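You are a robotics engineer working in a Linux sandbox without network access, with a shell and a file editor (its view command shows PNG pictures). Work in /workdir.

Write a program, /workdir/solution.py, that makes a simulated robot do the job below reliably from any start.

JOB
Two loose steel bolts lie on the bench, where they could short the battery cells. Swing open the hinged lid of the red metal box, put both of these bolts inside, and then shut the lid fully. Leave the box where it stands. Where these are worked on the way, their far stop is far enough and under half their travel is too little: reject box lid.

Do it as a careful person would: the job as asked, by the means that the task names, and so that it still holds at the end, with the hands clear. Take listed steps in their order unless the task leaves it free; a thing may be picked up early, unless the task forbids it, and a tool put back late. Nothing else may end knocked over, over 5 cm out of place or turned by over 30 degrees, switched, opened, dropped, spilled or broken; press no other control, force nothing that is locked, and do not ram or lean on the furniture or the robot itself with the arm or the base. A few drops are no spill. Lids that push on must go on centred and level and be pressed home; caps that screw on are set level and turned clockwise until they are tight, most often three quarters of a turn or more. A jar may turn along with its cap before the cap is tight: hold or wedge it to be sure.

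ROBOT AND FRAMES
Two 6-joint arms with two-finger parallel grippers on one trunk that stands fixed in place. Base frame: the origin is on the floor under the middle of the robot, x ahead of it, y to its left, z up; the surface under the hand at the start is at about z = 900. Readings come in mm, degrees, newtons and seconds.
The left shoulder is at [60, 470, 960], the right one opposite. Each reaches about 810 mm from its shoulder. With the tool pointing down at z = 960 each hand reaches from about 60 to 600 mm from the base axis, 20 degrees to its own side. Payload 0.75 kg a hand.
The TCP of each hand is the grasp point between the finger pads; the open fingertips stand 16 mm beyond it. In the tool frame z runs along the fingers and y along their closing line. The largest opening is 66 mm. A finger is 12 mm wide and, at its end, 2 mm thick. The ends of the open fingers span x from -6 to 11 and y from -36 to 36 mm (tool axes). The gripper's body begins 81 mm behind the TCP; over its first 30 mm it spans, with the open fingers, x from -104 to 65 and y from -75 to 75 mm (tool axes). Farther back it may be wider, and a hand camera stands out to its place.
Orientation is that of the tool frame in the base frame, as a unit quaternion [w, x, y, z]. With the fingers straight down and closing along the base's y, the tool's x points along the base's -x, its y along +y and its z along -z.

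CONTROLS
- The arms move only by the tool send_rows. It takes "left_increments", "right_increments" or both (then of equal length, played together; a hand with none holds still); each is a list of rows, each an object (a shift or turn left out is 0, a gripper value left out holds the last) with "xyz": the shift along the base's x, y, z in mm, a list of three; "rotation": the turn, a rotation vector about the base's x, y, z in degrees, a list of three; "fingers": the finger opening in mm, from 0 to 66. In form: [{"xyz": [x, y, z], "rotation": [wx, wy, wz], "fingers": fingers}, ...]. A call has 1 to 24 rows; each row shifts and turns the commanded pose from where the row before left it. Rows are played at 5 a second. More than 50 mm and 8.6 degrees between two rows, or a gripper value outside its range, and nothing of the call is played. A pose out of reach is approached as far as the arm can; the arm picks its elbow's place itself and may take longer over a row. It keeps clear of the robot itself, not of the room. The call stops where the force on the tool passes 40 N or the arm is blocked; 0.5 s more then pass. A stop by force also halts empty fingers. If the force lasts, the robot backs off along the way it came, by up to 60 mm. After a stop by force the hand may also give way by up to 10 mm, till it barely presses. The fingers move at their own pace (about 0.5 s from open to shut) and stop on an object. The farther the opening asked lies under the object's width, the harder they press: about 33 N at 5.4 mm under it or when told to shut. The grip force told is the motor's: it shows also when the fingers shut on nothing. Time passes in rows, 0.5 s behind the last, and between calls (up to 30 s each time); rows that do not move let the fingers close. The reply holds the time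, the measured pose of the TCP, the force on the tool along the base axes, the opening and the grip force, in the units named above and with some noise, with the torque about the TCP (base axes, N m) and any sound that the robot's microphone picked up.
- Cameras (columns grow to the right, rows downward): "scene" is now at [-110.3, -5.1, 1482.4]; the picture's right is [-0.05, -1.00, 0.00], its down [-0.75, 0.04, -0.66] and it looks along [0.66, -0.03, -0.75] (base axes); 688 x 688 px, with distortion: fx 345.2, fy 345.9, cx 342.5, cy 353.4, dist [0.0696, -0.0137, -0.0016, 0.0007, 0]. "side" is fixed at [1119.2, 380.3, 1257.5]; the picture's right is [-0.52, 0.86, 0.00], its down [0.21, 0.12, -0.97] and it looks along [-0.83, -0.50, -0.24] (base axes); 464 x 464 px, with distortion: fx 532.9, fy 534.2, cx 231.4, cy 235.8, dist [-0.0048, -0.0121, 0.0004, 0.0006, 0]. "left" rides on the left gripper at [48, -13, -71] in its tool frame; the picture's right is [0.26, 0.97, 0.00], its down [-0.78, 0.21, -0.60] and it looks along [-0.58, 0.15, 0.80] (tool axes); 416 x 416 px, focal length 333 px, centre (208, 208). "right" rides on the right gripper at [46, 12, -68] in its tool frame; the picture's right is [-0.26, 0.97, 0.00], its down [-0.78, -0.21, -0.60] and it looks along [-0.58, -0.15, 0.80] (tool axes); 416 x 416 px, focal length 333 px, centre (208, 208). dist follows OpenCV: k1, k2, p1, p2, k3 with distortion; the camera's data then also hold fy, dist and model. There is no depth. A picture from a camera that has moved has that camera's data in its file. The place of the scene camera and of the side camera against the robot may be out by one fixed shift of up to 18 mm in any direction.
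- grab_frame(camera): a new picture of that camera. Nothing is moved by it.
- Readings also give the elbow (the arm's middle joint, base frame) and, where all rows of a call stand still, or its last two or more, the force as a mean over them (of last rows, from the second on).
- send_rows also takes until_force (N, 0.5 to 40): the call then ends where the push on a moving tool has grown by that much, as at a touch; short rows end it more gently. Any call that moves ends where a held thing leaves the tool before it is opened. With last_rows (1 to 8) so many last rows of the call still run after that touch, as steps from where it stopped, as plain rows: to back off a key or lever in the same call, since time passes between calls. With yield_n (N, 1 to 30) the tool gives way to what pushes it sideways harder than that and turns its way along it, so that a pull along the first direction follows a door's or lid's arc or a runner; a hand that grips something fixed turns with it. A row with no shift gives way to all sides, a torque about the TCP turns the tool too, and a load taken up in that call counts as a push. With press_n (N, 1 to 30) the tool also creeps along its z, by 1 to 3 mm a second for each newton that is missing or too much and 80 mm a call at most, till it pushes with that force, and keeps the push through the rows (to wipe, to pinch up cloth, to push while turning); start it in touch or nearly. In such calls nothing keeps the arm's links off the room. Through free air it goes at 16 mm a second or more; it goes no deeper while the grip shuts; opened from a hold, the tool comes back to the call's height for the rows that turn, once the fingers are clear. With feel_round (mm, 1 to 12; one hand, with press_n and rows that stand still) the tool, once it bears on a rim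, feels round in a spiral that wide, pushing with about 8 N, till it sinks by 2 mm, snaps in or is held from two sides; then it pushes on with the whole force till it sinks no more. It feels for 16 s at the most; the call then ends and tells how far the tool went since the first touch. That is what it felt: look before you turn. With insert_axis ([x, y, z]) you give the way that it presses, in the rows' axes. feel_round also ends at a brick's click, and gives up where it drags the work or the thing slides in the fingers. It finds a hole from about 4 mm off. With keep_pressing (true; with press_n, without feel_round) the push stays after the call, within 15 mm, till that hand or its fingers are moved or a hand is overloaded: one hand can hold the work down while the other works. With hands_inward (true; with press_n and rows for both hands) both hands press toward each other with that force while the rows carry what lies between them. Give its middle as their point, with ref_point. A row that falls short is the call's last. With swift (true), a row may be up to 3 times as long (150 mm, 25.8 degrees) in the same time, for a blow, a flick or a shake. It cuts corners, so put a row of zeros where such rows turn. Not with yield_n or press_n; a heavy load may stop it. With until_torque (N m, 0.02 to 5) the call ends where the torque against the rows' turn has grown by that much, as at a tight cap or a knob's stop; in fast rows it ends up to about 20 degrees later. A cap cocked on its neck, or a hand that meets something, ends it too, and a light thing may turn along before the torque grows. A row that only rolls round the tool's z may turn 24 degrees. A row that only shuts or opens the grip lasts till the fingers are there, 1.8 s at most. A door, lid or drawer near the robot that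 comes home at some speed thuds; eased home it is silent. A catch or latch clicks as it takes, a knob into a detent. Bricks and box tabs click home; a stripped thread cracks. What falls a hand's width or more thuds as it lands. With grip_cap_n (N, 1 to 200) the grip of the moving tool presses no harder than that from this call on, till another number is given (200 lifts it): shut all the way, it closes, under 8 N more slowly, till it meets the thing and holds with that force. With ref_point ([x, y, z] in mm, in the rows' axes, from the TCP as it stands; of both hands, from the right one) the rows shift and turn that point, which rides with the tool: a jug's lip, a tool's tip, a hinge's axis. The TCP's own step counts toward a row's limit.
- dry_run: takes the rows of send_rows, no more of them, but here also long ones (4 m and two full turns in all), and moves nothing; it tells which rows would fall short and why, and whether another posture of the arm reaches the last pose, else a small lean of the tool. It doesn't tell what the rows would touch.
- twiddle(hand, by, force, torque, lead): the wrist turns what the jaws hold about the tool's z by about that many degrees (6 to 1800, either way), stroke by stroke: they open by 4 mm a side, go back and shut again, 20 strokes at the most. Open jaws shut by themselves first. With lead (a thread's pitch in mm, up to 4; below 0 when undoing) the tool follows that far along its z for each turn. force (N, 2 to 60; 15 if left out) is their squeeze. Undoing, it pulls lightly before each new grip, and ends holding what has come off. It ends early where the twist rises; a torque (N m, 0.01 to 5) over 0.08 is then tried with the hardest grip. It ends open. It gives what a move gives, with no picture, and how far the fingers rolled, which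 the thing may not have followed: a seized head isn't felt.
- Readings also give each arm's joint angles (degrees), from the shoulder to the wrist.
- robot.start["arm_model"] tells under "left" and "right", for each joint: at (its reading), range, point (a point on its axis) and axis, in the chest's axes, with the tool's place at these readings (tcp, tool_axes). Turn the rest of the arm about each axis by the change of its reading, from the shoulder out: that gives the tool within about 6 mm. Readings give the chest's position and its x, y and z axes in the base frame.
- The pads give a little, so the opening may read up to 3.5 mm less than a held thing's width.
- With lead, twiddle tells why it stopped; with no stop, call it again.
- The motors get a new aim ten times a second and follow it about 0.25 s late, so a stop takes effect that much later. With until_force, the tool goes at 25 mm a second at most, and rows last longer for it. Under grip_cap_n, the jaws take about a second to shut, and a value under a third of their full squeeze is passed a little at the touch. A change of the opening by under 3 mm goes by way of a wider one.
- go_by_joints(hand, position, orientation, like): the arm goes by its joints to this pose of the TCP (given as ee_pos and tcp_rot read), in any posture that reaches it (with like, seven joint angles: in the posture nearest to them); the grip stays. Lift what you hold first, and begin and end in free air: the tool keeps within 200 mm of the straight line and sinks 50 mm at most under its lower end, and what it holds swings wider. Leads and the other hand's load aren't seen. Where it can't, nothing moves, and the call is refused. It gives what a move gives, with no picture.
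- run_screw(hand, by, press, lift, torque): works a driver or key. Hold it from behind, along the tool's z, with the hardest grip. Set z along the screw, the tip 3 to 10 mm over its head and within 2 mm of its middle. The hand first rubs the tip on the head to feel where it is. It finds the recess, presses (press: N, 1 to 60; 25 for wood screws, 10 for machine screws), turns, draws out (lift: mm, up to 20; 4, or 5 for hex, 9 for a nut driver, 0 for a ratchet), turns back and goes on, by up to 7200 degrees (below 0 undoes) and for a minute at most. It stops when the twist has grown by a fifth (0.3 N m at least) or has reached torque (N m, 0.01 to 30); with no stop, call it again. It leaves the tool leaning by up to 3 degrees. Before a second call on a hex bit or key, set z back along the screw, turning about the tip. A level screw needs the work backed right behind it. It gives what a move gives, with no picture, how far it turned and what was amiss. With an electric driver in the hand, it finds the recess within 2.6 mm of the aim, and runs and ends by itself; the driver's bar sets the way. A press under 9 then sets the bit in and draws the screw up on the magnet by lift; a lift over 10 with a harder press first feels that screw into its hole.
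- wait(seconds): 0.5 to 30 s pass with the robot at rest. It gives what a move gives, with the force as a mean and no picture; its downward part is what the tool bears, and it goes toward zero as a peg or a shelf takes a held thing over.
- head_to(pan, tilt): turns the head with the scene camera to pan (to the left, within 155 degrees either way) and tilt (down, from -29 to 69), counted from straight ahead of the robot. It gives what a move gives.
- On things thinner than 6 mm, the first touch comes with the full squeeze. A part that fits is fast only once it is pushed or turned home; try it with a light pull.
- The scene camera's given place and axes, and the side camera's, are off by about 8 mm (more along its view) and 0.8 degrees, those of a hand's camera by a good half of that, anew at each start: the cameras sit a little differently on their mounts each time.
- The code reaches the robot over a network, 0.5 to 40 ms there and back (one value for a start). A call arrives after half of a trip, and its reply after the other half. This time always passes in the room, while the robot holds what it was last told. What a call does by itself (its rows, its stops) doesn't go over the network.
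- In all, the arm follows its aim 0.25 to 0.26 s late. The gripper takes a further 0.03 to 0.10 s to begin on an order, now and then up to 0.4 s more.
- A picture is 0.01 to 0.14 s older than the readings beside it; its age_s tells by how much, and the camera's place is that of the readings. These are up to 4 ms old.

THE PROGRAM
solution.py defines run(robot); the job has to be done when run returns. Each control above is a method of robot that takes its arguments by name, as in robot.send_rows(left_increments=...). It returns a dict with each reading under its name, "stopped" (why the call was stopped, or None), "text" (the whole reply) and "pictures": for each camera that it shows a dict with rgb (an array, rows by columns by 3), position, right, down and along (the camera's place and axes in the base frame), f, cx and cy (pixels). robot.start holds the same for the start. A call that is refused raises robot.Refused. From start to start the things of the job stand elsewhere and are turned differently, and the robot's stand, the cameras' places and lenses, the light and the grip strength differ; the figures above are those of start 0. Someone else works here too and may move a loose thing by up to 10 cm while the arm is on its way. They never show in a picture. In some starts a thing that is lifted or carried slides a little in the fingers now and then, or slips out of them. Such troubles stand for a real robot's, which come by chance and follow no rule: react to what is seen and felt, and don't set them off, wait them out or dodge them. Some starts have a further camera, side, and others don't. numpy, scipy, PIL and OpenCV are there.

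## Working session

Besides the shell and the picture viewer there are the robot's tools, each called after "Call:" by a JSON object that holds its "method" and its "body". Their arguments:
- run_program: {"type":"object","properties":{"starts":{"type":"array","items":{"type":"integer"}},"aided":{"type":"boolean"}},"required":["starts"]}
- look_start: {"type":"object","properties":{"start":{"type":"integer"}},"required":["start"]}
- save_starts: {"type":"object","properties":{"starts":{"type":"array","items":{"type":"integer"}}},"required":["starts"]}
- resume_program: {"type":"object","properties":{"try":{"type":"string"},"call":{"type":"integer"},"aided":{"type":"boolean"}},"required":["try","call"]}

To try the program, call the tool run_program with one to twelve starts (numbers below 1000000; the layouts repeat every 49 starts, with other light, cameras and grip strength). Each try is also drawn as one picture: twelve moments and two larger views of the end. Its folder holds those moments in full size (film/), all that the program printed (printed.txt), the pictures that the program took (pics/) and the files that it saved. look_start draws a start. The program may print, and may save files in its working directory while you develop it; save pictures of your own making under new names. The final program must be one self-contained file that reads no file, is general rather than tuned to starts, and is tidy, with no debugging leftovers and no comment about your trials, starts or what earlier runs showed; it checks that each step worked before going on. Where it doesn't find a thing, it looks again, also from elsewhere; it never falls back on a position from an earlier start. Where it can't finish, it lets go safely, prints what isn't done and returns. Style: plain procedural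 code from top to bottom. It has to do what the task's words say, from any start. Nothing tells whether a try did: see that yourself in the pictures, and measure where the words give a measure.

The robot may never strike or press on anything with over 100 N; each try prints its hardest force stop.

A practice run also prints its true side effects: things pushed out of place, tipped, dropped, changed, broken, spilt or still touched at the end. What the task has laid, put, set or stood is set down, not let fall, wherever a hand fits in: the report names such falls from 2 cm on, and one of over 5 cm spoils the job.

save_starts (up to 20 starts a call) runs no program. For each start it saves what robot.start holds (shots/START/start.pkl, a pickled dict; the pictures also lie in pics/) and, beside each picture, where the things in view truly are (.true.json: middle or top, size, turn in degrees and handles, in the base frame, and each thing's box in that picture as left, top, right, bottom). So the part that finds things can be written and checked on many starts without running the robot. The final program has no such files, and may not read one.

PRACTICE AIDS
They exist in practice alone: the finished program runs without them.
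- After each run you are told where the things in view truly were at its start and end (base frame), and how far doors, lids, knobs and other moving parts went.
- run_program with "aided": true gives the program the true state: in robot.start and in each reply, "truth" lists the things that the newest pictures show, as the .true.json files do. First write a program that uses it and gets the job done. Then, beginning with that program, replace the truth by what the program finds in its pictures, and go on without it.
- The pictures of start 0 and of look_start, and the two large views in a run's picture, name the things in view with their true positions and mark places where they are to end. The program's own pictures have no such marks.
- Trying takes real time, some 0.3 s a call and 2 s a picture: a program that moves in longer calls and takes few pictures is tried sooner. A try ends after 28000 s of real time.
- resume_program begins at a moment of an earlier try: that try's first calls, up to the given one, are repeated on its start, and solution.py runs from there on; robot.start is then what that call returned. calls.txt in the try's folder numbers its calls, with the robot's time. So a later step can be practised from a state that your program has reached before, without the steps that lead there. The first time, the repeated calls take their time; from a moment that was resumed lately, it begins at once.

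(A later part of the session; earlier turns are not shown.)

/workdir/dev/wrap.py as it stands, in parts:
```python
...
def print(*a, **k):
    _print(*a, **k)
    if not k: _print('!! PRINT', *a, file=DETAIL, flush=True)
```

Call:
{"method": "run_program", "body": {"starts": [777397,232477,235357,938017,434154,979892,375371,574288,174017,977263,618326,706449]}}

```text
start 777397: the program ran to its end; ended at 357 s after 137 calls; force stops 0; side effects: none; picture: runs/020_start777397/film.png
truly, at the start (base frame, mm): reject box lid middle [483.0, -21.0, 965.0], turned to -0.0 degrees (shut 0.0, open 105.0); bolt middle [647.0, 211.0, 909.0], turned -13.0 degrees; reject box middle [485.0, -19.0, 930.0], turned -37.0 degrees; bolt middle [338.0, 305.0, 909.0], turned -14.0 degrees; bench scale tare button middle [544.0, -645.0, 919.0], slid to -0.0 (shut 0.0, open 2.0); start button middle [650.0, -453.0, 955.0], slid to -0.0 (shut 0.0, open 4.0); mode dial middle [660.0, -385.0, 962.0], turned to -0.0 degrees (shut -55.0, open 55.0); bench scale middle [630.0, -590.0, 909.0], turned -90.0 degrees; cleaning sponge middle [575.0, -215.0, 916.0]; analyser power switch middle [702.0, -453.0, 956.0], turned to 9.0 degrees (shut 9.0, open -9.0)
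truly, at the end (base frame, mm): reject box lid middle [483.0, -15.0, 965.0], turned to -0.0 degrees (shut 0.0, open 105.0); bolt middle [473.0, -22.0, 911.0], turned -109.0 degrees; reject box middle [485.0, -13.0, 930.0], turned -38.0 degrees; bolt middle [495.0, -25.0, 913.0], turned -120.0 degrees; bench scale tare button middle [544.0, -645.0, 919.0], slid to -0.0 (shut 0.0, open 2.0); start button middle [650.0, -453.0, 955.0], slid to -0.0 (shut 0.0, open 4.0); mode dial middle [660.0, -385.0, 962.0], turned to -0.0 degrees (shut -55.0, open 55.0); upper bench drawer middle [395.0, 450.0, 745.0], slid to 0.0 (shut 0.0, open 290.0); bench scale middle [630.0, -590.0, 909.0], turned -90.0 degrees; cleaning sponge middle [575.0, -215.0, 916.0]; air valve middle [652.0, 650.0, 954.0], turned to 0.0 degrees (shut 90.0, open 0.0)
truly, parts that move: reject box lid turns from 0 (shut) to 105 (open) degrees: -0 at the start, -0 to 105 on the way, -0 at the end; bench scale tare button slides from 0 (shut) to 2 (open) mm: -0 at the start, -0 to -0 on the way, -0 at the end; start button slides from 0 (shut) to 4 (open) mm: -0 at the start, -0 to -0 on the way, -0 at the end; mode dial turns from -55 (shut) to 55 (open) degrees: -0 at the start, -0 to -0 on the way, -0 at the end; analyser power switch turns from 9 (shut) to -9 (open) degrees: 9 at the start, 9 to 9 on the way, 9 at the end; upper bench drawer slides from 0 (shut) to 290 (open) mm: 0 at the start, 0 to 0 on the way, 0 at the end; air valve turns from 90 (shut) to 0 (open) degrees: 0 at the start, 0 to 0 on the way, 0 at the end; contact arm turns from 0 (shut) to 108 (open) degrees: 108 at the start, 108 to 108 on the way, 108 at the end
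Both bolts are in the box and the lid is shut.

start 232477: the program ran to its end; ended at 496 s after 183 calls; force stops 0; side effects: none; picture: runs/020_start232477/film.png
truly, at the start (base frame, mm): reject box lid middle [485.0, -129.0, 965.0], turned to -0.0 degrees (shut 0.0, open 105.0); bolt middle [520.0, 68.0, 909.0], turned 134.0 degrees; reject box middle [488.0, -129.0, 930.0], turned -97.0 degrees; bolt middle [491.0, 158.0, 909.0], turned -123.0 degrees; cleaning sponge middle [625.0, -315.0, 916.0]
truly, at the end (base frame, mm): reject box lid middle [494.0, -127.0, 965.0], turned to -0.0 degrees (shut 0.0, open 105.0); bolt middle [489.0, -141.0, 912.0], turned 177.0 degrees; reject box middle [497.0, -127.0, 930.0], turned -96.0 degrees; bolt middle [514.0, -123.0, 923.0], turned -105.0 degrees; cleaning sponge middle [625.0, -315.0, 916.0]
truly, parts that move: reject box lid turns from 0 (shut) to 105 (open) degrees: -0 at the start, -0 to 105 on the way, -0 at the end; contact arm turns from 0 (shut) to 108 (open) degrees: 108 at the start, 108 to 108 on the way, 108 at the end; mode dial turns from -55 (shut) to 55 (open) degrees: -0 at the start, -0 to -0 on the way, -0 at the end; start button slides from 0 (shut) to 4 (open) mm: -0 at the start, -0 to -0 on the way, -0 at the end; analyser power switch turns from 9 (shut) to -9 (open) degrees: 9 at the start, 9 to 9 on the way, 9 at the end; upper bench drawer slides from 0 (shut) to 290 (open) mm: 0 at the start, 0 to 0 on the way, 0 at the end; air valve turns from 90 (shut) to 0 (open) degrees: 0 at the start, 0 to 0 on the way, 0 at the end; spray bottle trigger turns from 0 (shut) to 20 (open) degrees: -0 at the start, -0 to -0 on the way, -0 at the end
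Both bolts are in the box and the lid is shut.

start 235357: the program ran to its end; ended at 450 s after 181 calls; force stops 0; side effects: none; picture: runs/020_start235357/film.png
truly, at the start (base frame, mm): reject box lid middle [577.0, -161.0, 965.0], turned to -0.0 degrees (shut 0.0, open 105.0); bolt middle [636.0, 263.0, 909.0], turned -46.0 degrees; reject box middle [577.0, -158.0, 930.0], turned -7.0 degrees; bolt middle [491.0, 214.0, 909.0], turned 64.0 degrees; bench scale tare button middle [594.0, -695.0, 919.0], slid to -0.0 (shut 0.0, open 2.0)
truly, at the end (base frame, mm): reject box lid middle [580.0, -151.0, 965.0], turned to -0.0 degrees (shut 0.0, open 105.0); bolt middle [570.0, -139.0, 913.0], turned 92.0 degrees; reject box middle [580.0, -148.0, 930.0], turned -7.0 degrees; bolt middle [586.0, -151.0, 913.0], turned -91.0 degrees; bench scale tare button middle [594.0, -695.0, 919.0], slid to -0.0 (shut 0.0, open 2.0)
truly, parts that move: reject box lid turns from 0 (shut) to 105 (open) degrees: -0 at the start, -0 to 105 on the way, -0 at the end; bench scale tare button slides from 0 (shut) to 2 (open) mm: -0 at the start, -0 to -0 on the way, -0 at the end; upper bench drawer slides from 0 (shut) to 290 (open) mm: 0 at the start, 0 to 0 on the way, 0 at the end; start button slides from 0 (shut) to 4 (open) mm: -0 at the start, -0 to -0 on the way, -0 at the end; contact arm turns from 0 (shut) to 108 (open) degrees: 108 at the start, 108 to 108 on the way, 108 at the end; mode dial turns from -55 (shut) to 55 (open) degrees: -0 at the start, -0 to -0 on the way, -0 at the end; analyser power switch turns from 9 (shut) to -9 (open) degrees: 9 at the start, 9 to 9 on the way, 9 at the end; spray bottle trigger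 turns from 0 (shut) to 20 (open) degrees: -0 at the start, -0 to -0 on the way, -0 at the end
Both bolts are in the box and the lid is shut.

start 938017: the program ran to its end; ended at 461 s after 188 calls; force stops 0; side effects: none; picture: runs/020_start938017/film.png
truly, at the start (base frame, mm): reject box lid middle [577.0, -161.0, 965.0], turned to -0.0 degrees (shut 0.0, open 105.0); bolt middle [636.0, 263.0, 909.0], turned -46.0 degrees; reject box middle [577.0, -158.0, 930.0], turned -7.0 degrees; bolt middle [491.0, 214.0, 909.0], turned 64.0 degrees; bench scale tare button middle [594.0, -695.0, 919.0], slid to -0.0 (shut 0.0, open 2.0)
truly, at the end (base frame, mm): reject box lid middle [578.0, -152.0, 965.0], turned to -0.0 degrees (shut 0.0, open 105.0); bolt middle [572.0, -146.0, 913.0], turned 88.0 degrees; reject box middle [578.0, -149.0, 930.0], turned -8.0 degrees; bolt middle [587.0, -153.0, 913.0], turned -96.0 degrees; bench scale tare button middle [594.0, -695.0, 919.0], slid to -0.0 (shut 0.0, open 2.0); upper bench drawer middle [445.0, 400.0, 745.0], slid to 0.0 (shut 0.0, open 290.0)
truly, parts that move: reject box lid turns from 0 (shut) to 105 (open) degrees: -0 at the start, -0 to 105 on the way, -0 at the end; bench scale tare button slides from 0 (shut) to 2 (open) mm: -0 at the start, -0 to -0 on the way, -0 at the end; upper bench drawer slides from 0 (shut) to 290 (open) mm: 0 at the start, 0 to 0 on the way, 0 at the end; start button slides from 0 (shut) to 4 (open) mm: -0 at the start, -0 to -0 on the way, -0 at the end; contact arm turns from 0 (shut) to 108 (open) degrees: 108 at the start, 108 to 108 on the way, 108 at the end; mode dial turns from -55 (shut) to 55 (open) degrees: -0 at the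 start, -0 to -0 on the way, -0 at the end; analyser power switch turns from 9 (shut) to -9 (open) degrees: 9 at the start, 9 to 9 on the way, 9 at the end; spray bottle trigger turns from 0 (shut) to 20 (open) degrees: -0 at the start, -0 to -0 on the way, -0 at the end
Both bolts are in the box and the lid is shut.

start 434154: the program ran to its end; ended at 436 s after 161 calls; force stops 0; side effects: none; picture: runs/020_start434154/film.png
truly, at the start (base frame, mm): reject box lid middle [458.0, -138.0, 965.0], turned to -0.0 degrees (shut 0.0, open 105.0); bolt middle [563.0, 220.0, 909.0], turned 40.0 degrees; reject box middle [458.0, -135.0, 930.0], turned -4.0 degrees; bolt middle [353.0, 102.0, 909.0], turned 61.0 degrees; cleaning sponge middle [575.0, -315.0, 916.0]
truly, at the end (base frame, mm): reject box lid middle [455.0, -123.0, 965.0], turned to -0.0 degrees (shut 0.0, open 105.0); bolt middle [478.0, -120.0, 913.0], turned 91.0 degrees; reject box middle [455.0, -120.0, 930.0], turned -6.0 degrees; bolt middle [435.0, -125.0, 910.0], turned -87.0 degrees; cleaning sponge middle [575.0, -315.0, 916.0]; mode dial middle [660.0, -485.0, 962.0], turned to -0.0 degrees (shut -55.0, open 55.0); start button middle [650.0, -553.0, 955.0], slid to -0.0 (shut 0.0, open 4.0); air valve middle [652.0, 550.0, 954.0], turned to 0.0 degrees (shut 90.0, open 0.0); contact arm middle [726.0, -400.0, 1075.0], turned to 108.0 degrees (shut 0.0, open 108.0); bench scale tare button middle [544.0, -745.0, 919.0], slid to -0.0 (shut 0.0, open 2.0); upper bench drawer middle [395.0, 350.0, 745.0], slid to 0.0 (shut 0.0, open 290.0)
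truly, parts that move: reject box lid turns from 0 (shut) to 105 (open) degrees: -0 at the start, -0 to 105 on the way, -0 at the end; air valve turns from 90 (shut) to 0 (open) degrees: 0 at the start, 0 to 0 on the way, 0 at the end; upper bench drawer slides from 0 (shut) to 290 (open) mm: 0 at the start, 0 to 0 on the way, 0 at the end; mode dial turns from -55 (shut) to 55 (open) degrees: -0 at the start, -0 to -0 on the way, -0 at the end; start button slides from 0 (shut) to 4 (open) mm: -0 at the start, -0 to -0 on the way, -0 at the end; contact arm turns from 0 (shut) to 108 (open) degrees: 108 at the start, 108 to 108 on the way, 108 at the end; bench scale tare button slides from 0 (shut) to 2 (open) mm: -0 at the start, -0 to -0 on the way, -0 at the end; analyser power switch turns from 9 (shut) to -9 (open) degrees: 9 at the start, 9 to 9 on the way, 9 at the end
Both bolts are in the box and the lid is shut.

start 979892: the program ran to its end; ended at 662 s after 256 calls; force stops 0; side effects: none; picture: runs/020_start979892/film.png
truly, at the start (base frame, mm): reject box lid middle [587.0, -92.0, 965.0], turned to -0.0 degrees (shut 0.0, open 105.0); bolt middle [536.0, 77.0, 909.0], turned -99.0 degrees; reject box middle [588.0, -89.0, 930.0], turned -19.0 degrees; bolt middle [491.0, 213.0, 909.0], turned 114.0 degrees; bench scale tare button middle [544.0, -745.0, 919.0], slid to -0.0 (shut 0.0, open 2.0); bench scale middle [630.0, -690.0, 909.0], turned -90.0 degrees
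truly, at the end (base frame, mm): reject box lid middle [587.0, -88.0, 965.0], turned to -0.0 degrees (shut 0.0, open 105.0); bolt middle [602.0, -84.0, 913.0], turned 75.0 degrees; reject box middle [588.0, -86.0, 930.0], turned -17.0 degrees; bolt middle [611.0, -89.0, 922.0], turned -137.0 degrees; cleaning sponge middle [575.0, -315.0, 916.0]; mode dial middle [660.0, -485.0, 962.0], turned to -0.0 degrees (shut -55.0, open 55.0); air valve middle [652.0, 550.0, 954.0], turned to 0.0 degrees (shut 90.0, open 0.0); start button middle [650.0, -553.0, 955.0], slid to -0.0 (shut 0.0, open 4.0); upper bench drawer middle [395.0, 350.0, 745.0], slid to 0.0 (shut 0.0, open 290.0); contact arm middle [726.0, -400.0, 1075.0], turned to 108.0 degrees (shut 0.0, open 108.0)
truly, parts that move: reject box lid turns from 0 (shut) to 105 (open) degrees: -0 at the start, -0 to 105 on the way, -0 at the end; bench scale tare button slides from 0 (shut) to 2 (open) mm: -0 at the start, -0 to -0 on the way, -0 at the end; upper bench drawer slides from 0 (shut) to 290 (open) mm: 0 at the start, 0 to 0 on the way, 0 at the end; mode dial turns from -55 (shut) to 55 (open) degrees: -0 at the start, -0 to -0 on the way, -0 at the end; start button slides from 0 (shut) to 4 (open) mm: -0 at the start, -0 to -0 on the way, -0 at the end; contact arm turns from 0 (shut) to 108 (open) degrees: 108 at the start, 108 to 108 on the way, 108 at the end; air valve turns from 90 (shut) to 0 (open) degrees: 0 at the start, 0 to 0 on the way, 0 at the end; spray bottle trigger turns from 0 (shut) to 20 (open) degrees: -0 at the start, -0 to -0 on the way, -0 at the end
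Trouble: the fingers missed the bolt.
Both bolts are in the box and the lid is shut.

start 375371: the program ran to its end; ended at 483 s after 174 calls; force stops 0; side effects: none; picture: runs/020_start375371/film.png
truly, at the start (base frame, mm): reject box lid middle [542.0, -94.0, 965.0], turned to -0.0 degrees (shut 0.0, open 105.0); bolt middle [490.0, 81.0, 909.0], turned -18.0 degrees; reject box middle [545.0, -95.0, 930.0], turned -108.0 degrees; bolt middle [483.0, 242.0, 909.0], turned 54.0 degrees; bench scale tare button middle [594.0, -695.0, 919.0], slid to -0.0 (shut 0.0, open 2.0)
truly, at the end (base frame, mm): reject box lid middle [553.0, -96.0, 965.0], turned to -0.0 degrees (shut 0.0, open 105.0); bolt middle [572.0, -115.0, 912.0], turned 70.0 degrees; reject box middle [555.0, -97.0, 930.0], turned -107.0 degrees; bolt middle [564.0, -87.0, 917.0], turned 154.0 degrees; bench scale tare button middle [594.0, -695.0, 919.0], slid to -0.0 (shut 0.0, open 2.0); start button middle [700.0, -503.0, 955.0], slid to -0.0 (shut 0.0, open 4.0)
truly, parts that move: reject box lid turns from 0 (shut) to 105 (open) degrees: -0 at the start, -0 to 105 on the way, -0 at the end; bench scale tare button slides from 0 (shut) to 2 (open) mm: -0 at the start, -0 to -0 on the way, -0 at the end; upper bench drawer slides from 0 (shut) to 290 (open) mm: 0 at the start, 0 to 0 on the way, 0 at the end; start button slides from 0 (shut) to 4 (open) mm: -0 at the start, -0 to -0 on the way, -0 at the end; contact arm turns from 0 (shut) to 108 (open) degrees: 108 at the start, 108 to 108 on the way, 108 at the end; mode dial turns from -55 (shut) to 55 (open) degrees: -0 at the start, -0 to -0 on the way, -0 at the end; analyser power switch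 turns from 9 (shut) to -9 (open) degrees: 9 at the start, 9 to 9 on the way, 9 at the end; air valve turns from 90 (shut) to 0 (open) degrees: 0 at the start, 0 to 0 on the way, 0 at the end
Trouble: the fingers missed the bolt.
Both bolts are in the box and the lid is shut.

start 574288: the program ran to its end; ended at 375 s after 145 calls; force stops 0; side effects: none; picture: runs/020_start574288/film.png
truly, at the start (base frame, mm): reject box lid middle [406.0, 124.0, 965.0], turned to -0.0 degrees (shut 0.0, open 105.0); bolt middle [614.0, 146.0, 909.0], turned 53.0 degrees; reject box middle [405.0, 121.0, 930.0], turned 169.0 degrees; bolt middle [364.0, 225.0, 909.0], turned -22.0 degrees; bench scale tare button middle [544.0, -645.0, 919.0], slid to -0.0 (shut 0.0, open 2.0); start button middle [650.0, -453.0, 955.0], slid to -0.0 (shut 0.0, open 4.0); mode dial middle [660.0, -385.0, 962.0], turned to -0.0 degrees (shut -55.0, open 55.0); bench scale middle [630.0, -590.0, 909.0], turned -90.0 degrees; cleaning sponge middle [575.0, -215.0, 916.0]; analyser power switch middle [702.0, -453.0, 956.0], turned to 9.0 degrees (shut 9.0, open -9.0); upper bench drawer middle [395.0, 450.0, 745.0], slid to 0.0 (shut 0.0, open 290.0)
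truly, at the end (base frame, mm): reject box lid middle [397.0, 117.0, 965.0], turned to -0.0 degrees (shut 0.0, open 105.0); bolt middle [409.0, 88.0, 917.0], turned -15.0 degrees; reject box middle [396.0, 115.0, 930.0], turned 170.0 degrees; bolt middle [396.0, 116.0, 913.0], turned -105.0 degrees; bench scale tare button middle [544.0, -645.0, 919.0], slid to -0.0 (shut 0.0, open 2.0); start button middle [650.0, -453.0, 955.0], slid to -0.0 (shut 0.0, open 4.0); mode dial middle [660.0, -385.0, 962.0], turned to -0.0 degrees (shut -55.0, open 55.0); upper bench drawer middle [395.0, 450.0, 745.0], slid to 0.0 (shut 0.0, open 290.0); bench scale middle [630.0, -590.0, 909.0], turned -90.0 degrees; air valve middle [652.0, 650.0, 954.0], turned to 0.0 degrees (shut 90.0, open 0.0); cleaning sponge middle [575.0, -215.0, 916.0]
truly, parts that move: reject box lid turns from 0 (shut) to 105 (open) degrees: -0 at the start, -0 to 105 on the way, -0 at the end; bench scale tare button slides from 0 (shut) to 2 (open) mm: -0 at the start, -0 to -0 on the way, -0 at the end; start button slides from 0 (shut) to 4 (open) mm: -0 at the start, -0 to -0 on the way, -0 at the end; mode dial turns from -55 (shut) to 55 (open) degrees: -0 at the start, -0 to -0 on the way, -0 at the end; analyser power switch turns from 9 (shut) to -9 (open) degrees: 9 at the start, 9 to 9 on the way, 9 at the end; upper bench drawer slides from 0 (shut) to 290 (open) mm: 0 at the start, 0 to 0 on the way, 0 at the end; air valve turns from 90 (shut) to 0 (open) degrees: 0 at the start, 0 to 0 on the way, 0 at the end; contact arm turns from 0 (shut) to 108 (open) degrees: 108 at the start, 108 to 108 on the way, 108 at the end
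Trouble: the fingers missed the bolt.
Both bolts are in the box and the lid is shut.

start 174017: the program ran to its end; ended at 436 s after 175 calls; force stops 0; side effects: none; picture: runs/020_start174017/film.png
truly, at the start (base frame, mm): reject box lid middle [574.0, -172.0, 965.0], turned to -0.0 degrees (shut 0.0, open 105.0); bolt middle [435.0, -20.0, 909.0], turned 171.0 degrees; reject box middle [576.0, -174.0, 930.0], turned -131.0 degrees; bolt middle [443.0, 95.0, 909.0], turned -108.0 degrees; cleaning sponge middle [575.0, -365.0, 916.0]; air valve middle [652.0, 500.0, 954.0], turned to 0.0 degrees (shut 90.0, open 0.0)
truly, at the end (base frame, mm): reject box lid middle [574.0, -174.0, 965.0], turned to -0.0 degrees (shut 0.0, open 105.0); bolt middle [589.0, -167.0, 913.0], turned -61.0 degrees; reject box middle [576.0, -176.0, 930.0], turned -133.0 degrees; bolt middle [597.0, -160.0, 920.0], turned 165.0 degrees; cleaning sponge middle [575.0, -365.0, 916.0]; air valve middle [652.0, 500.0, 954.0], turned to 0.0 degrees (shut 90.0, open 0.0); mode dial middle [660.0, -535.0, 962.0], turned to -0.0 degrees (shut -55.0, open 55.0); start button middle [650.0, -603.0, 955.0], slid to -0.0 (shut 0.0, open 4.0); contact arm middle [726.0, -450.0, 1075.0], turned to 108.0 degrees (shut 0.0, open 108.0)
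truly, parts that move: reject box lid turns from 0 (shut) to 105 (open) degrees: -0 at the start, -0 to 105 on the way, -0 at the end; air valve turns from 90 (shut) to 0 (open) degrees: 0 at the start, 0 to 0 on the way, 0 at the end; mode dial turns from -55 (shut) to 55 (open) degrees: -0 at the start, -0 to -0 on the way, -0 at the end; start button slides from 0 (shut) to 4 (open) mm: -0 at the start, -0 to -0 on the way, -0 at the end; contact arm turns from 0 (shut) to 108 (open) degrees: 108 at the start, 108 to 108 on the way, 108 at the end; spray bottle trigger turns from 0 (shut) to 20 (open) degrees: -0 at the start, -0 to -0 on the way, -0 at the end; analyser power switch turns from 9 (shut) to -9 (open) degrees: 9 at the start, 9 to 9 on the way, 9 at the end; upper bench drawer slides from 0 (shut) to 290 (open) mm: 0 at the start, 0 to 0 on the way, 0 at the end
Trouble: the fingers missed the bolt.
Both bolts are in the box and the lid is shut.

start 977263: the program ran to its end; ended at 668 s after 260 calls; force stops 0; side effects: none; picture: runs/020_start977263/film.png
truly, at the start (base frame, mm): reject box lid middle [608.0, -111.0, 965.0], turned to -0.0 degrees (shut 0.0, open 105.0); bolt middle [573.0, 17.0, 909.0], turned -22.0 degrees; reject box middle [607.0, -113.0, 930.0], turned 153.0 degrees; bolt middle [430.0, 239.0, 909.0], turned 65.0 degrees; bench scale tare button middle [544.0, -745.0, 919.0], slid to -0.0 (shut 0.0, open 2.0)
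truly, at the end (base frame, mm): reject box lid middle [598.0, -111.0, 965.0], turned to -0.0 degrees (shut 0.0, open 105.0); bolt middle [612.0, -101.0, 926.0], turned 23.0 degrees; reject box middle [597.0, -113.0, 930.0], turned 154.0 degrees; bolt middle [612.0, -102.0, 913.0], turned 31.0 degrees; cleaning sponge middle [575.0, -315.0, 916.0]; mode dial middle [660.0, -485.0, 962.0], turned to -0.0 degrees (shut -55.0, open 55.0); start button middle [650.0, -553.0, 955.0], slid to -0.0 (shut 0.0, open 4.0); air valve middle [652.0, 550.0, 954.0], turned to 0.0 degrees (shut 90.0, open 0.0); contact arm middle [726.0, -400.0, 1075.0], turned to 108.0 degrees (shut 0.0, open 108.0); bench scale tare button middle [544.0, -745.0, 919.0], slid to -0.0 (shut 0.0, open 2.0); upper bench drawer middle [395.0, 350.0, 745.0], slid to 0.0 (shut 0.0, open 290.0)
truly, parts that move: reject box lid turns from 0 (shut) to 105 (open) degrees: -0 at the start, -0 to 105 on the way, -0 at the end; bench scale tare button slides from 0 (shut) to 2 (open) mm: -0 at the start, -0 to -0 on the way, -0 at the end; upper bench drawer slides from 0 (shut) to 290 (open) mm: 0 at the start, 0 to 0 on the way, 0 at the end; mode dial turns from -55 (shut) to 55 (open) degrees: -0 at the start, -0 to -0 on the way, -0 at the end; start button slides from 0 (shut) to 4 (open) mm: -0 at the start, -0 to -0 on the way, -0 at the end; contact arm turns from 0 (shut) to 108 (open) degrees: 108 at the start, 108 to 108 on the way, 108 at the end; air valve turns from 90 (shut) to 0 (open) degrees: 0 at the start, 0 to 0 on the way, 0 at the end; spray bottle trigger turns from 0 (shut) to 20 (open) degrees: -0 at the start, -0 to -0 on the way, -0 at the end
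Trouble: the fingers missed the bolt.
Trouble: no bolt lies where one was seen.
Both bolts are in the box and the lid is shut.

start 618326: the program ran to its end; ended at 547 s after 203 calls; force stops 0; side effects: none; picture: runs/020_start618326/film.png
truly, at the start (base frame, mm): reject box lid middle [574.0, -56.0, 965.0], turned to -0.0 degrees (shut 0.0, open 105.0); bolt middle [509.0, 143.0, 909.0], turned -101.0 degrees; reject box middle [576.0, -54.0, 930.0], turned -43.0 degrees; bolt middle [303.0, 188.0, 909.0], turned -83.0 degrees; bench scale tare button middle [544.0, -645.0, 919.0], slid to -0.0 (shut 0.0, open 2.0); bench scale middle [630.0, -590.0, 909.0], turned -90.0 degrees
truly, at the end (base frame, mm): reject box lid middle [578.0, -50.0, 965.0], turned to -0.0 degrees (shut 0.0, open 105.0); bolt middle [567.0, -13.0, 913.0], turned 59.0 degrees; reject box middle [579.0, -48.0, 930.0], turned -41.0 degrees; bolt middle [592.0, -31.0, 912.0], turned 95.0 degrees; bench scale tare button middle [544.0, -645.0, 919.0], slid to -0.0 (shut 0.0, open 2.0); start button middle [650.0, -453.0, 955.0], slid to -0.0 (shut 0.0, open 4.0); mode dial middle [660.0, -385.0, 962.0], turned to -0.0 degrees (shut -55.0, open 55.0); upper bench drawer middle [395.0, 450.0, 745.0], slid to 0.0 (shut 0.0, open 290.0); bench scale middle [630.0, -590.0, 909.0], turned -90.0 degrees; air valve middle [652.0, 650.0, 954.0], turned to 0.0 degrees (shut 90.0, open 0.0)
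truly, parts that move: reject box lid turns from 0 (shut) to 105 (open) degrees: -0 at the start, -0 to 105 on the way, -0 at the end; bench scale tare button slides from 0 (shut) to 2 (open) mm: -0 at the start, -0 to -0 on the way, -0 at the end; upper bench drawer slides from 0 (shut) to 290 (open) mm: 0 at the start, 0 to 0 on the way, 0 at the end; start button slides from 0 (shut) to 4 (open) mm: -0 at the start, -0 to -0 on the way, -0 at the end; mode dial turns from -55 (shut) to 55 (open) degrees: -0 at the start, -0 to -0 on the way, -0 at the end; analyser power switch turns from 9 (shut) to -9 (open) degrees: 9 at the start, 9 to 9 on the way, 9 at the end; air valve turns from 90 (shut) to 0 (open) degrees: 0 at the start, 0 to 0 on the way, 0 at the end; contact arm turns from 0 (shut) to 108 (open) degrees: 108 at the start, 108 to 108 on the way, 108 at the end
Trouble: the fingers missed the bolt.
Both bolts are in the box and the lid is shut.

start 706449: the program ran to its end; ended at 445 s after 165 calls; force stops 0; side effects: none; picture: runs/020_start706449/film.png
truly, at the start (base frame, mm): reject box lid middle [577.0, -31.0, 965.0], turned to -0.0 degrees (shut 0.0, open 105.0); bolt middle [597.0, 97.0, 909.0], turned -23.0 degrees; reject box middle [574.0, -30.0, 930.0], turned 71.0 degrees; bolt middle [375.0, 56.0, 909.0], turned -166.0 degrees; bench scale tare button middle [594.0, -695.0, 919.0], slid to -0.0 (shut 0.0, open 2.0)
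truly, at the end (base frame, mm): reject box lid middle [570.0, -34.0, 965.0], turned to -0.0 degrees (shut 0.0, open 105.0); bolt middle [589.0, -13.0, 913.0], turned -37.0 degrees; reject box middle [568.0, -34.0, 930.0], turned 69.0 degrees; bolt middle [583.0, -34.0, 911.0], turned -39.0 degrees; bench scale tare button middle [594.0, -695.0, 919.0], slid to -0.0 (shut 0.0, open 2.0)
truly, parts that move: reject box lid turns from 0 (shut) to 105 (open) degrees: -0 at the start, -0 to 105 on the way, -0 at the end; bench scale tare button slides from 0 (shut) to 2 (open) mm: -0 at the start, -0 to -0 on the way, -0 at the end; upper bench drawer slides from 0 (shut) to 290 (open) mm: 0 at the start, 0 to 0 on the way, 0 at the end; start button slides from 0 (shut) to 4 (open) mm: -0 at the start, -0 to -0 on the way, -0 at the end; contact arm turns from 0 (shut) to 108 (open) degrees: 108 at the start, 108 to 108 on the way, 108 at the end; mode dial turns from -55 (shut) to 55 (open) degrees: -0 at the start, -0 to -0 on the way, -0 at the end; analyser power switch turns from 9 (shut) to -9 (open) degrees: 9 at the start, 9 to 9 on the way, 9 at the end
Both bolts are in the box and the lid is shut.
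```

```bash
cd /workdir && cmp final.py solution.py && echo "solution.py is the unwrapped file" && python3 - <<'EOF'
import numpy as np
# start: box before (x,y,yaw), box after, bolts after (x,y,z), copied from the run report
R={777397:((485,-19,-37),(485,-13,-38),(473,-22,911),(495,-25,913)),232477:((488,-129,-97),(497,-127,-96),(489,-141,912),(514,-123,923)),
235357:((577,-158,-7),(580,-148,-7),(570,-139,913),(586,-151,913)),938017:((577,-158,-7),(578,-149,-8),(572,-146,913),(587,-153,913)),
434154:((458,-135,-4),(455,-120,-6),(478,-120,913),(435,-125,910)),979892:((588,-89,-19),(588,-86,-17),(602,-84,913),(611,-89,922)),
375371:((545,-95,-108),(555,-97,-107),(572,-115,912),(564,-87,917)),574288:((405,121,169),(396,115,170),(409,88,917),(396,116,913)),
174017:((576,-174,-131),(576,-176,-133),(589,-167,913),(597,-160,920)),977263:((607,-113,153),(597,-113,154),(612,-101,926),(612,-102,913)),
618326:((576,-54,-43),(579,-48,-41),(567,-13,913),(592,-31,912)),706449:((574,-30,71),(568,-34,69),(589,-13,913),(583,-34,911))}
for s,(a,b,*bolts) in R.items():
    c,n=np.cos(np.radians(b[2])),np.sin(np.radians(b[2]))
    loc=[np.array([[c,n],[-n,c]])@np.subtract(p[:2],b[:2]) for p in bolts]
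    print(s,'box moved %.0f mm, %d deg'%(np.hypot(a[0]-b[0],a[1]-b[1]),abs(a[2]-b[2])),'inside',all((abs(l)<[73,48]).all() and p[2]<950 for l,p in zip(loc,bolts)))
EOF
grep -lE "left the tool|thud" runs/020*/calls.txt; head -c 400 runs/020_start977263/calls.txt
```

```text
solution.py is the unwrapped file
777397 box moved 6 mm, 1 deg inside True
232477 box moved 9 mm, 1 deg inside True
235357 box moved 10 mm, 0 deg inside True
938017 box moved 9 mm, 1 deg inside True
434154 box moved 15 mm, 2 deg inside True
979892 box moved 3 mm, 2 deg inside True
375371 box moved 10 mm, 1 deg inside True
574288 box moved 11 mm, 1 deg inside True
174017 box moved 2 mm, 2 deg inside True
977263 box moved 10 mm, 1 deg inside True
618326 box moved 7 mm, 2 deg inside True
706449 box moved 7 mm, 2 deg inside True
1 2.2 s go_by_joints
2 3.9 s go_by_joints
3 4.9 s head_to
4 4.9 s grab_frame
5 11.4 s send_rows
6 12.5 s wait
7 12.5 s grab_frame
8 18.7 s send_rows
9 22.1 s send_rows
10 23.1 s wait
11 23.1 s grab_frame
12 29.6 s send_rows
13 33.3 s send_rows
14 34.3 s wait
15 34.4 s grab_frame
16 40.5 s send_rows
17 41.8 s send_rows
18 42.8 s wait
19 42.8 s grab_frame
20 47.2 s send_rows
21 52.0 s send_rows
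22 5
```

View /workdir/runs/020_start977263/film.png

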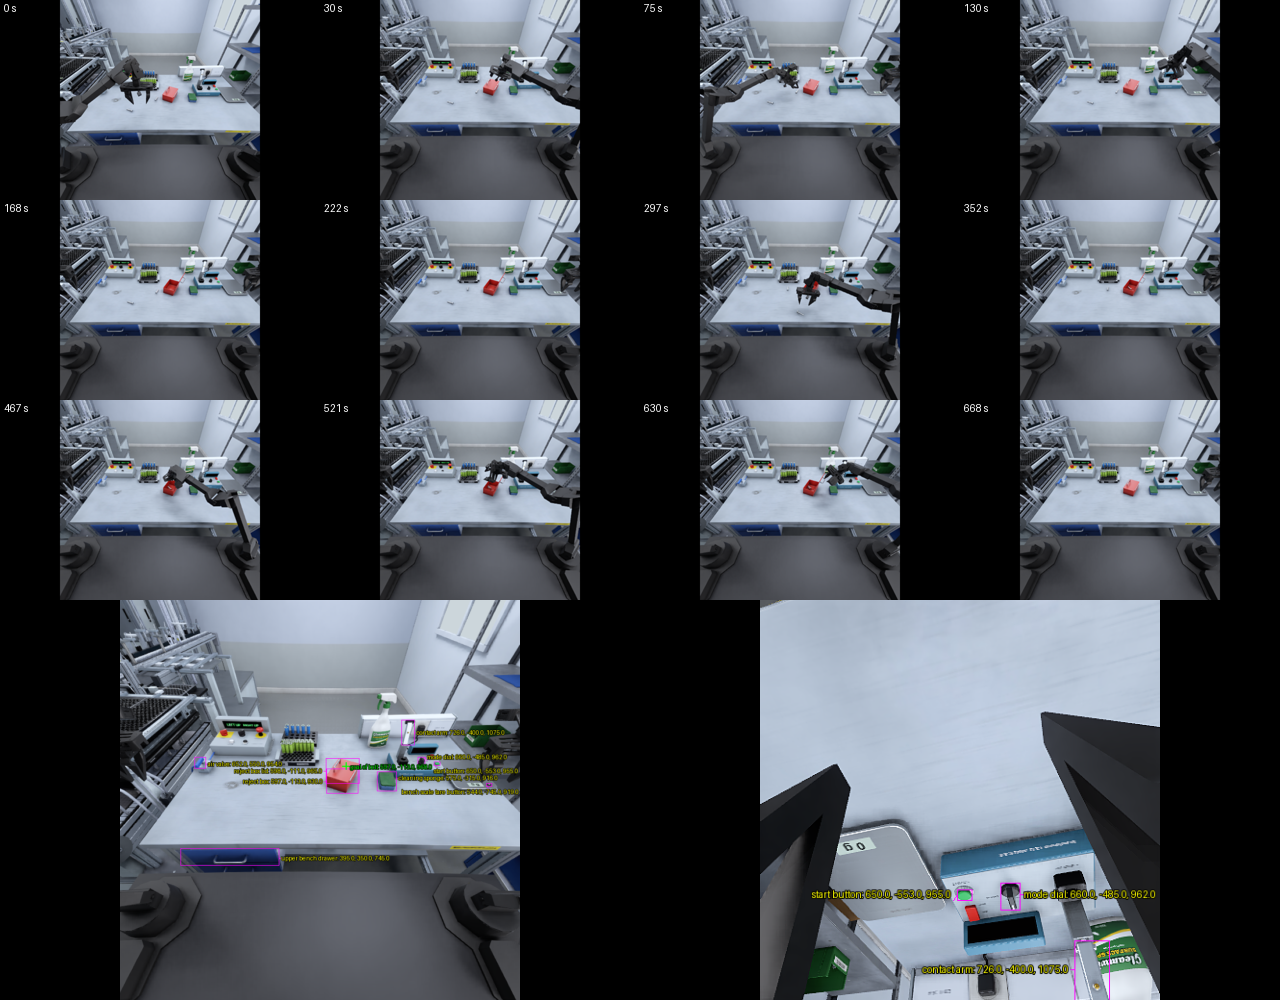

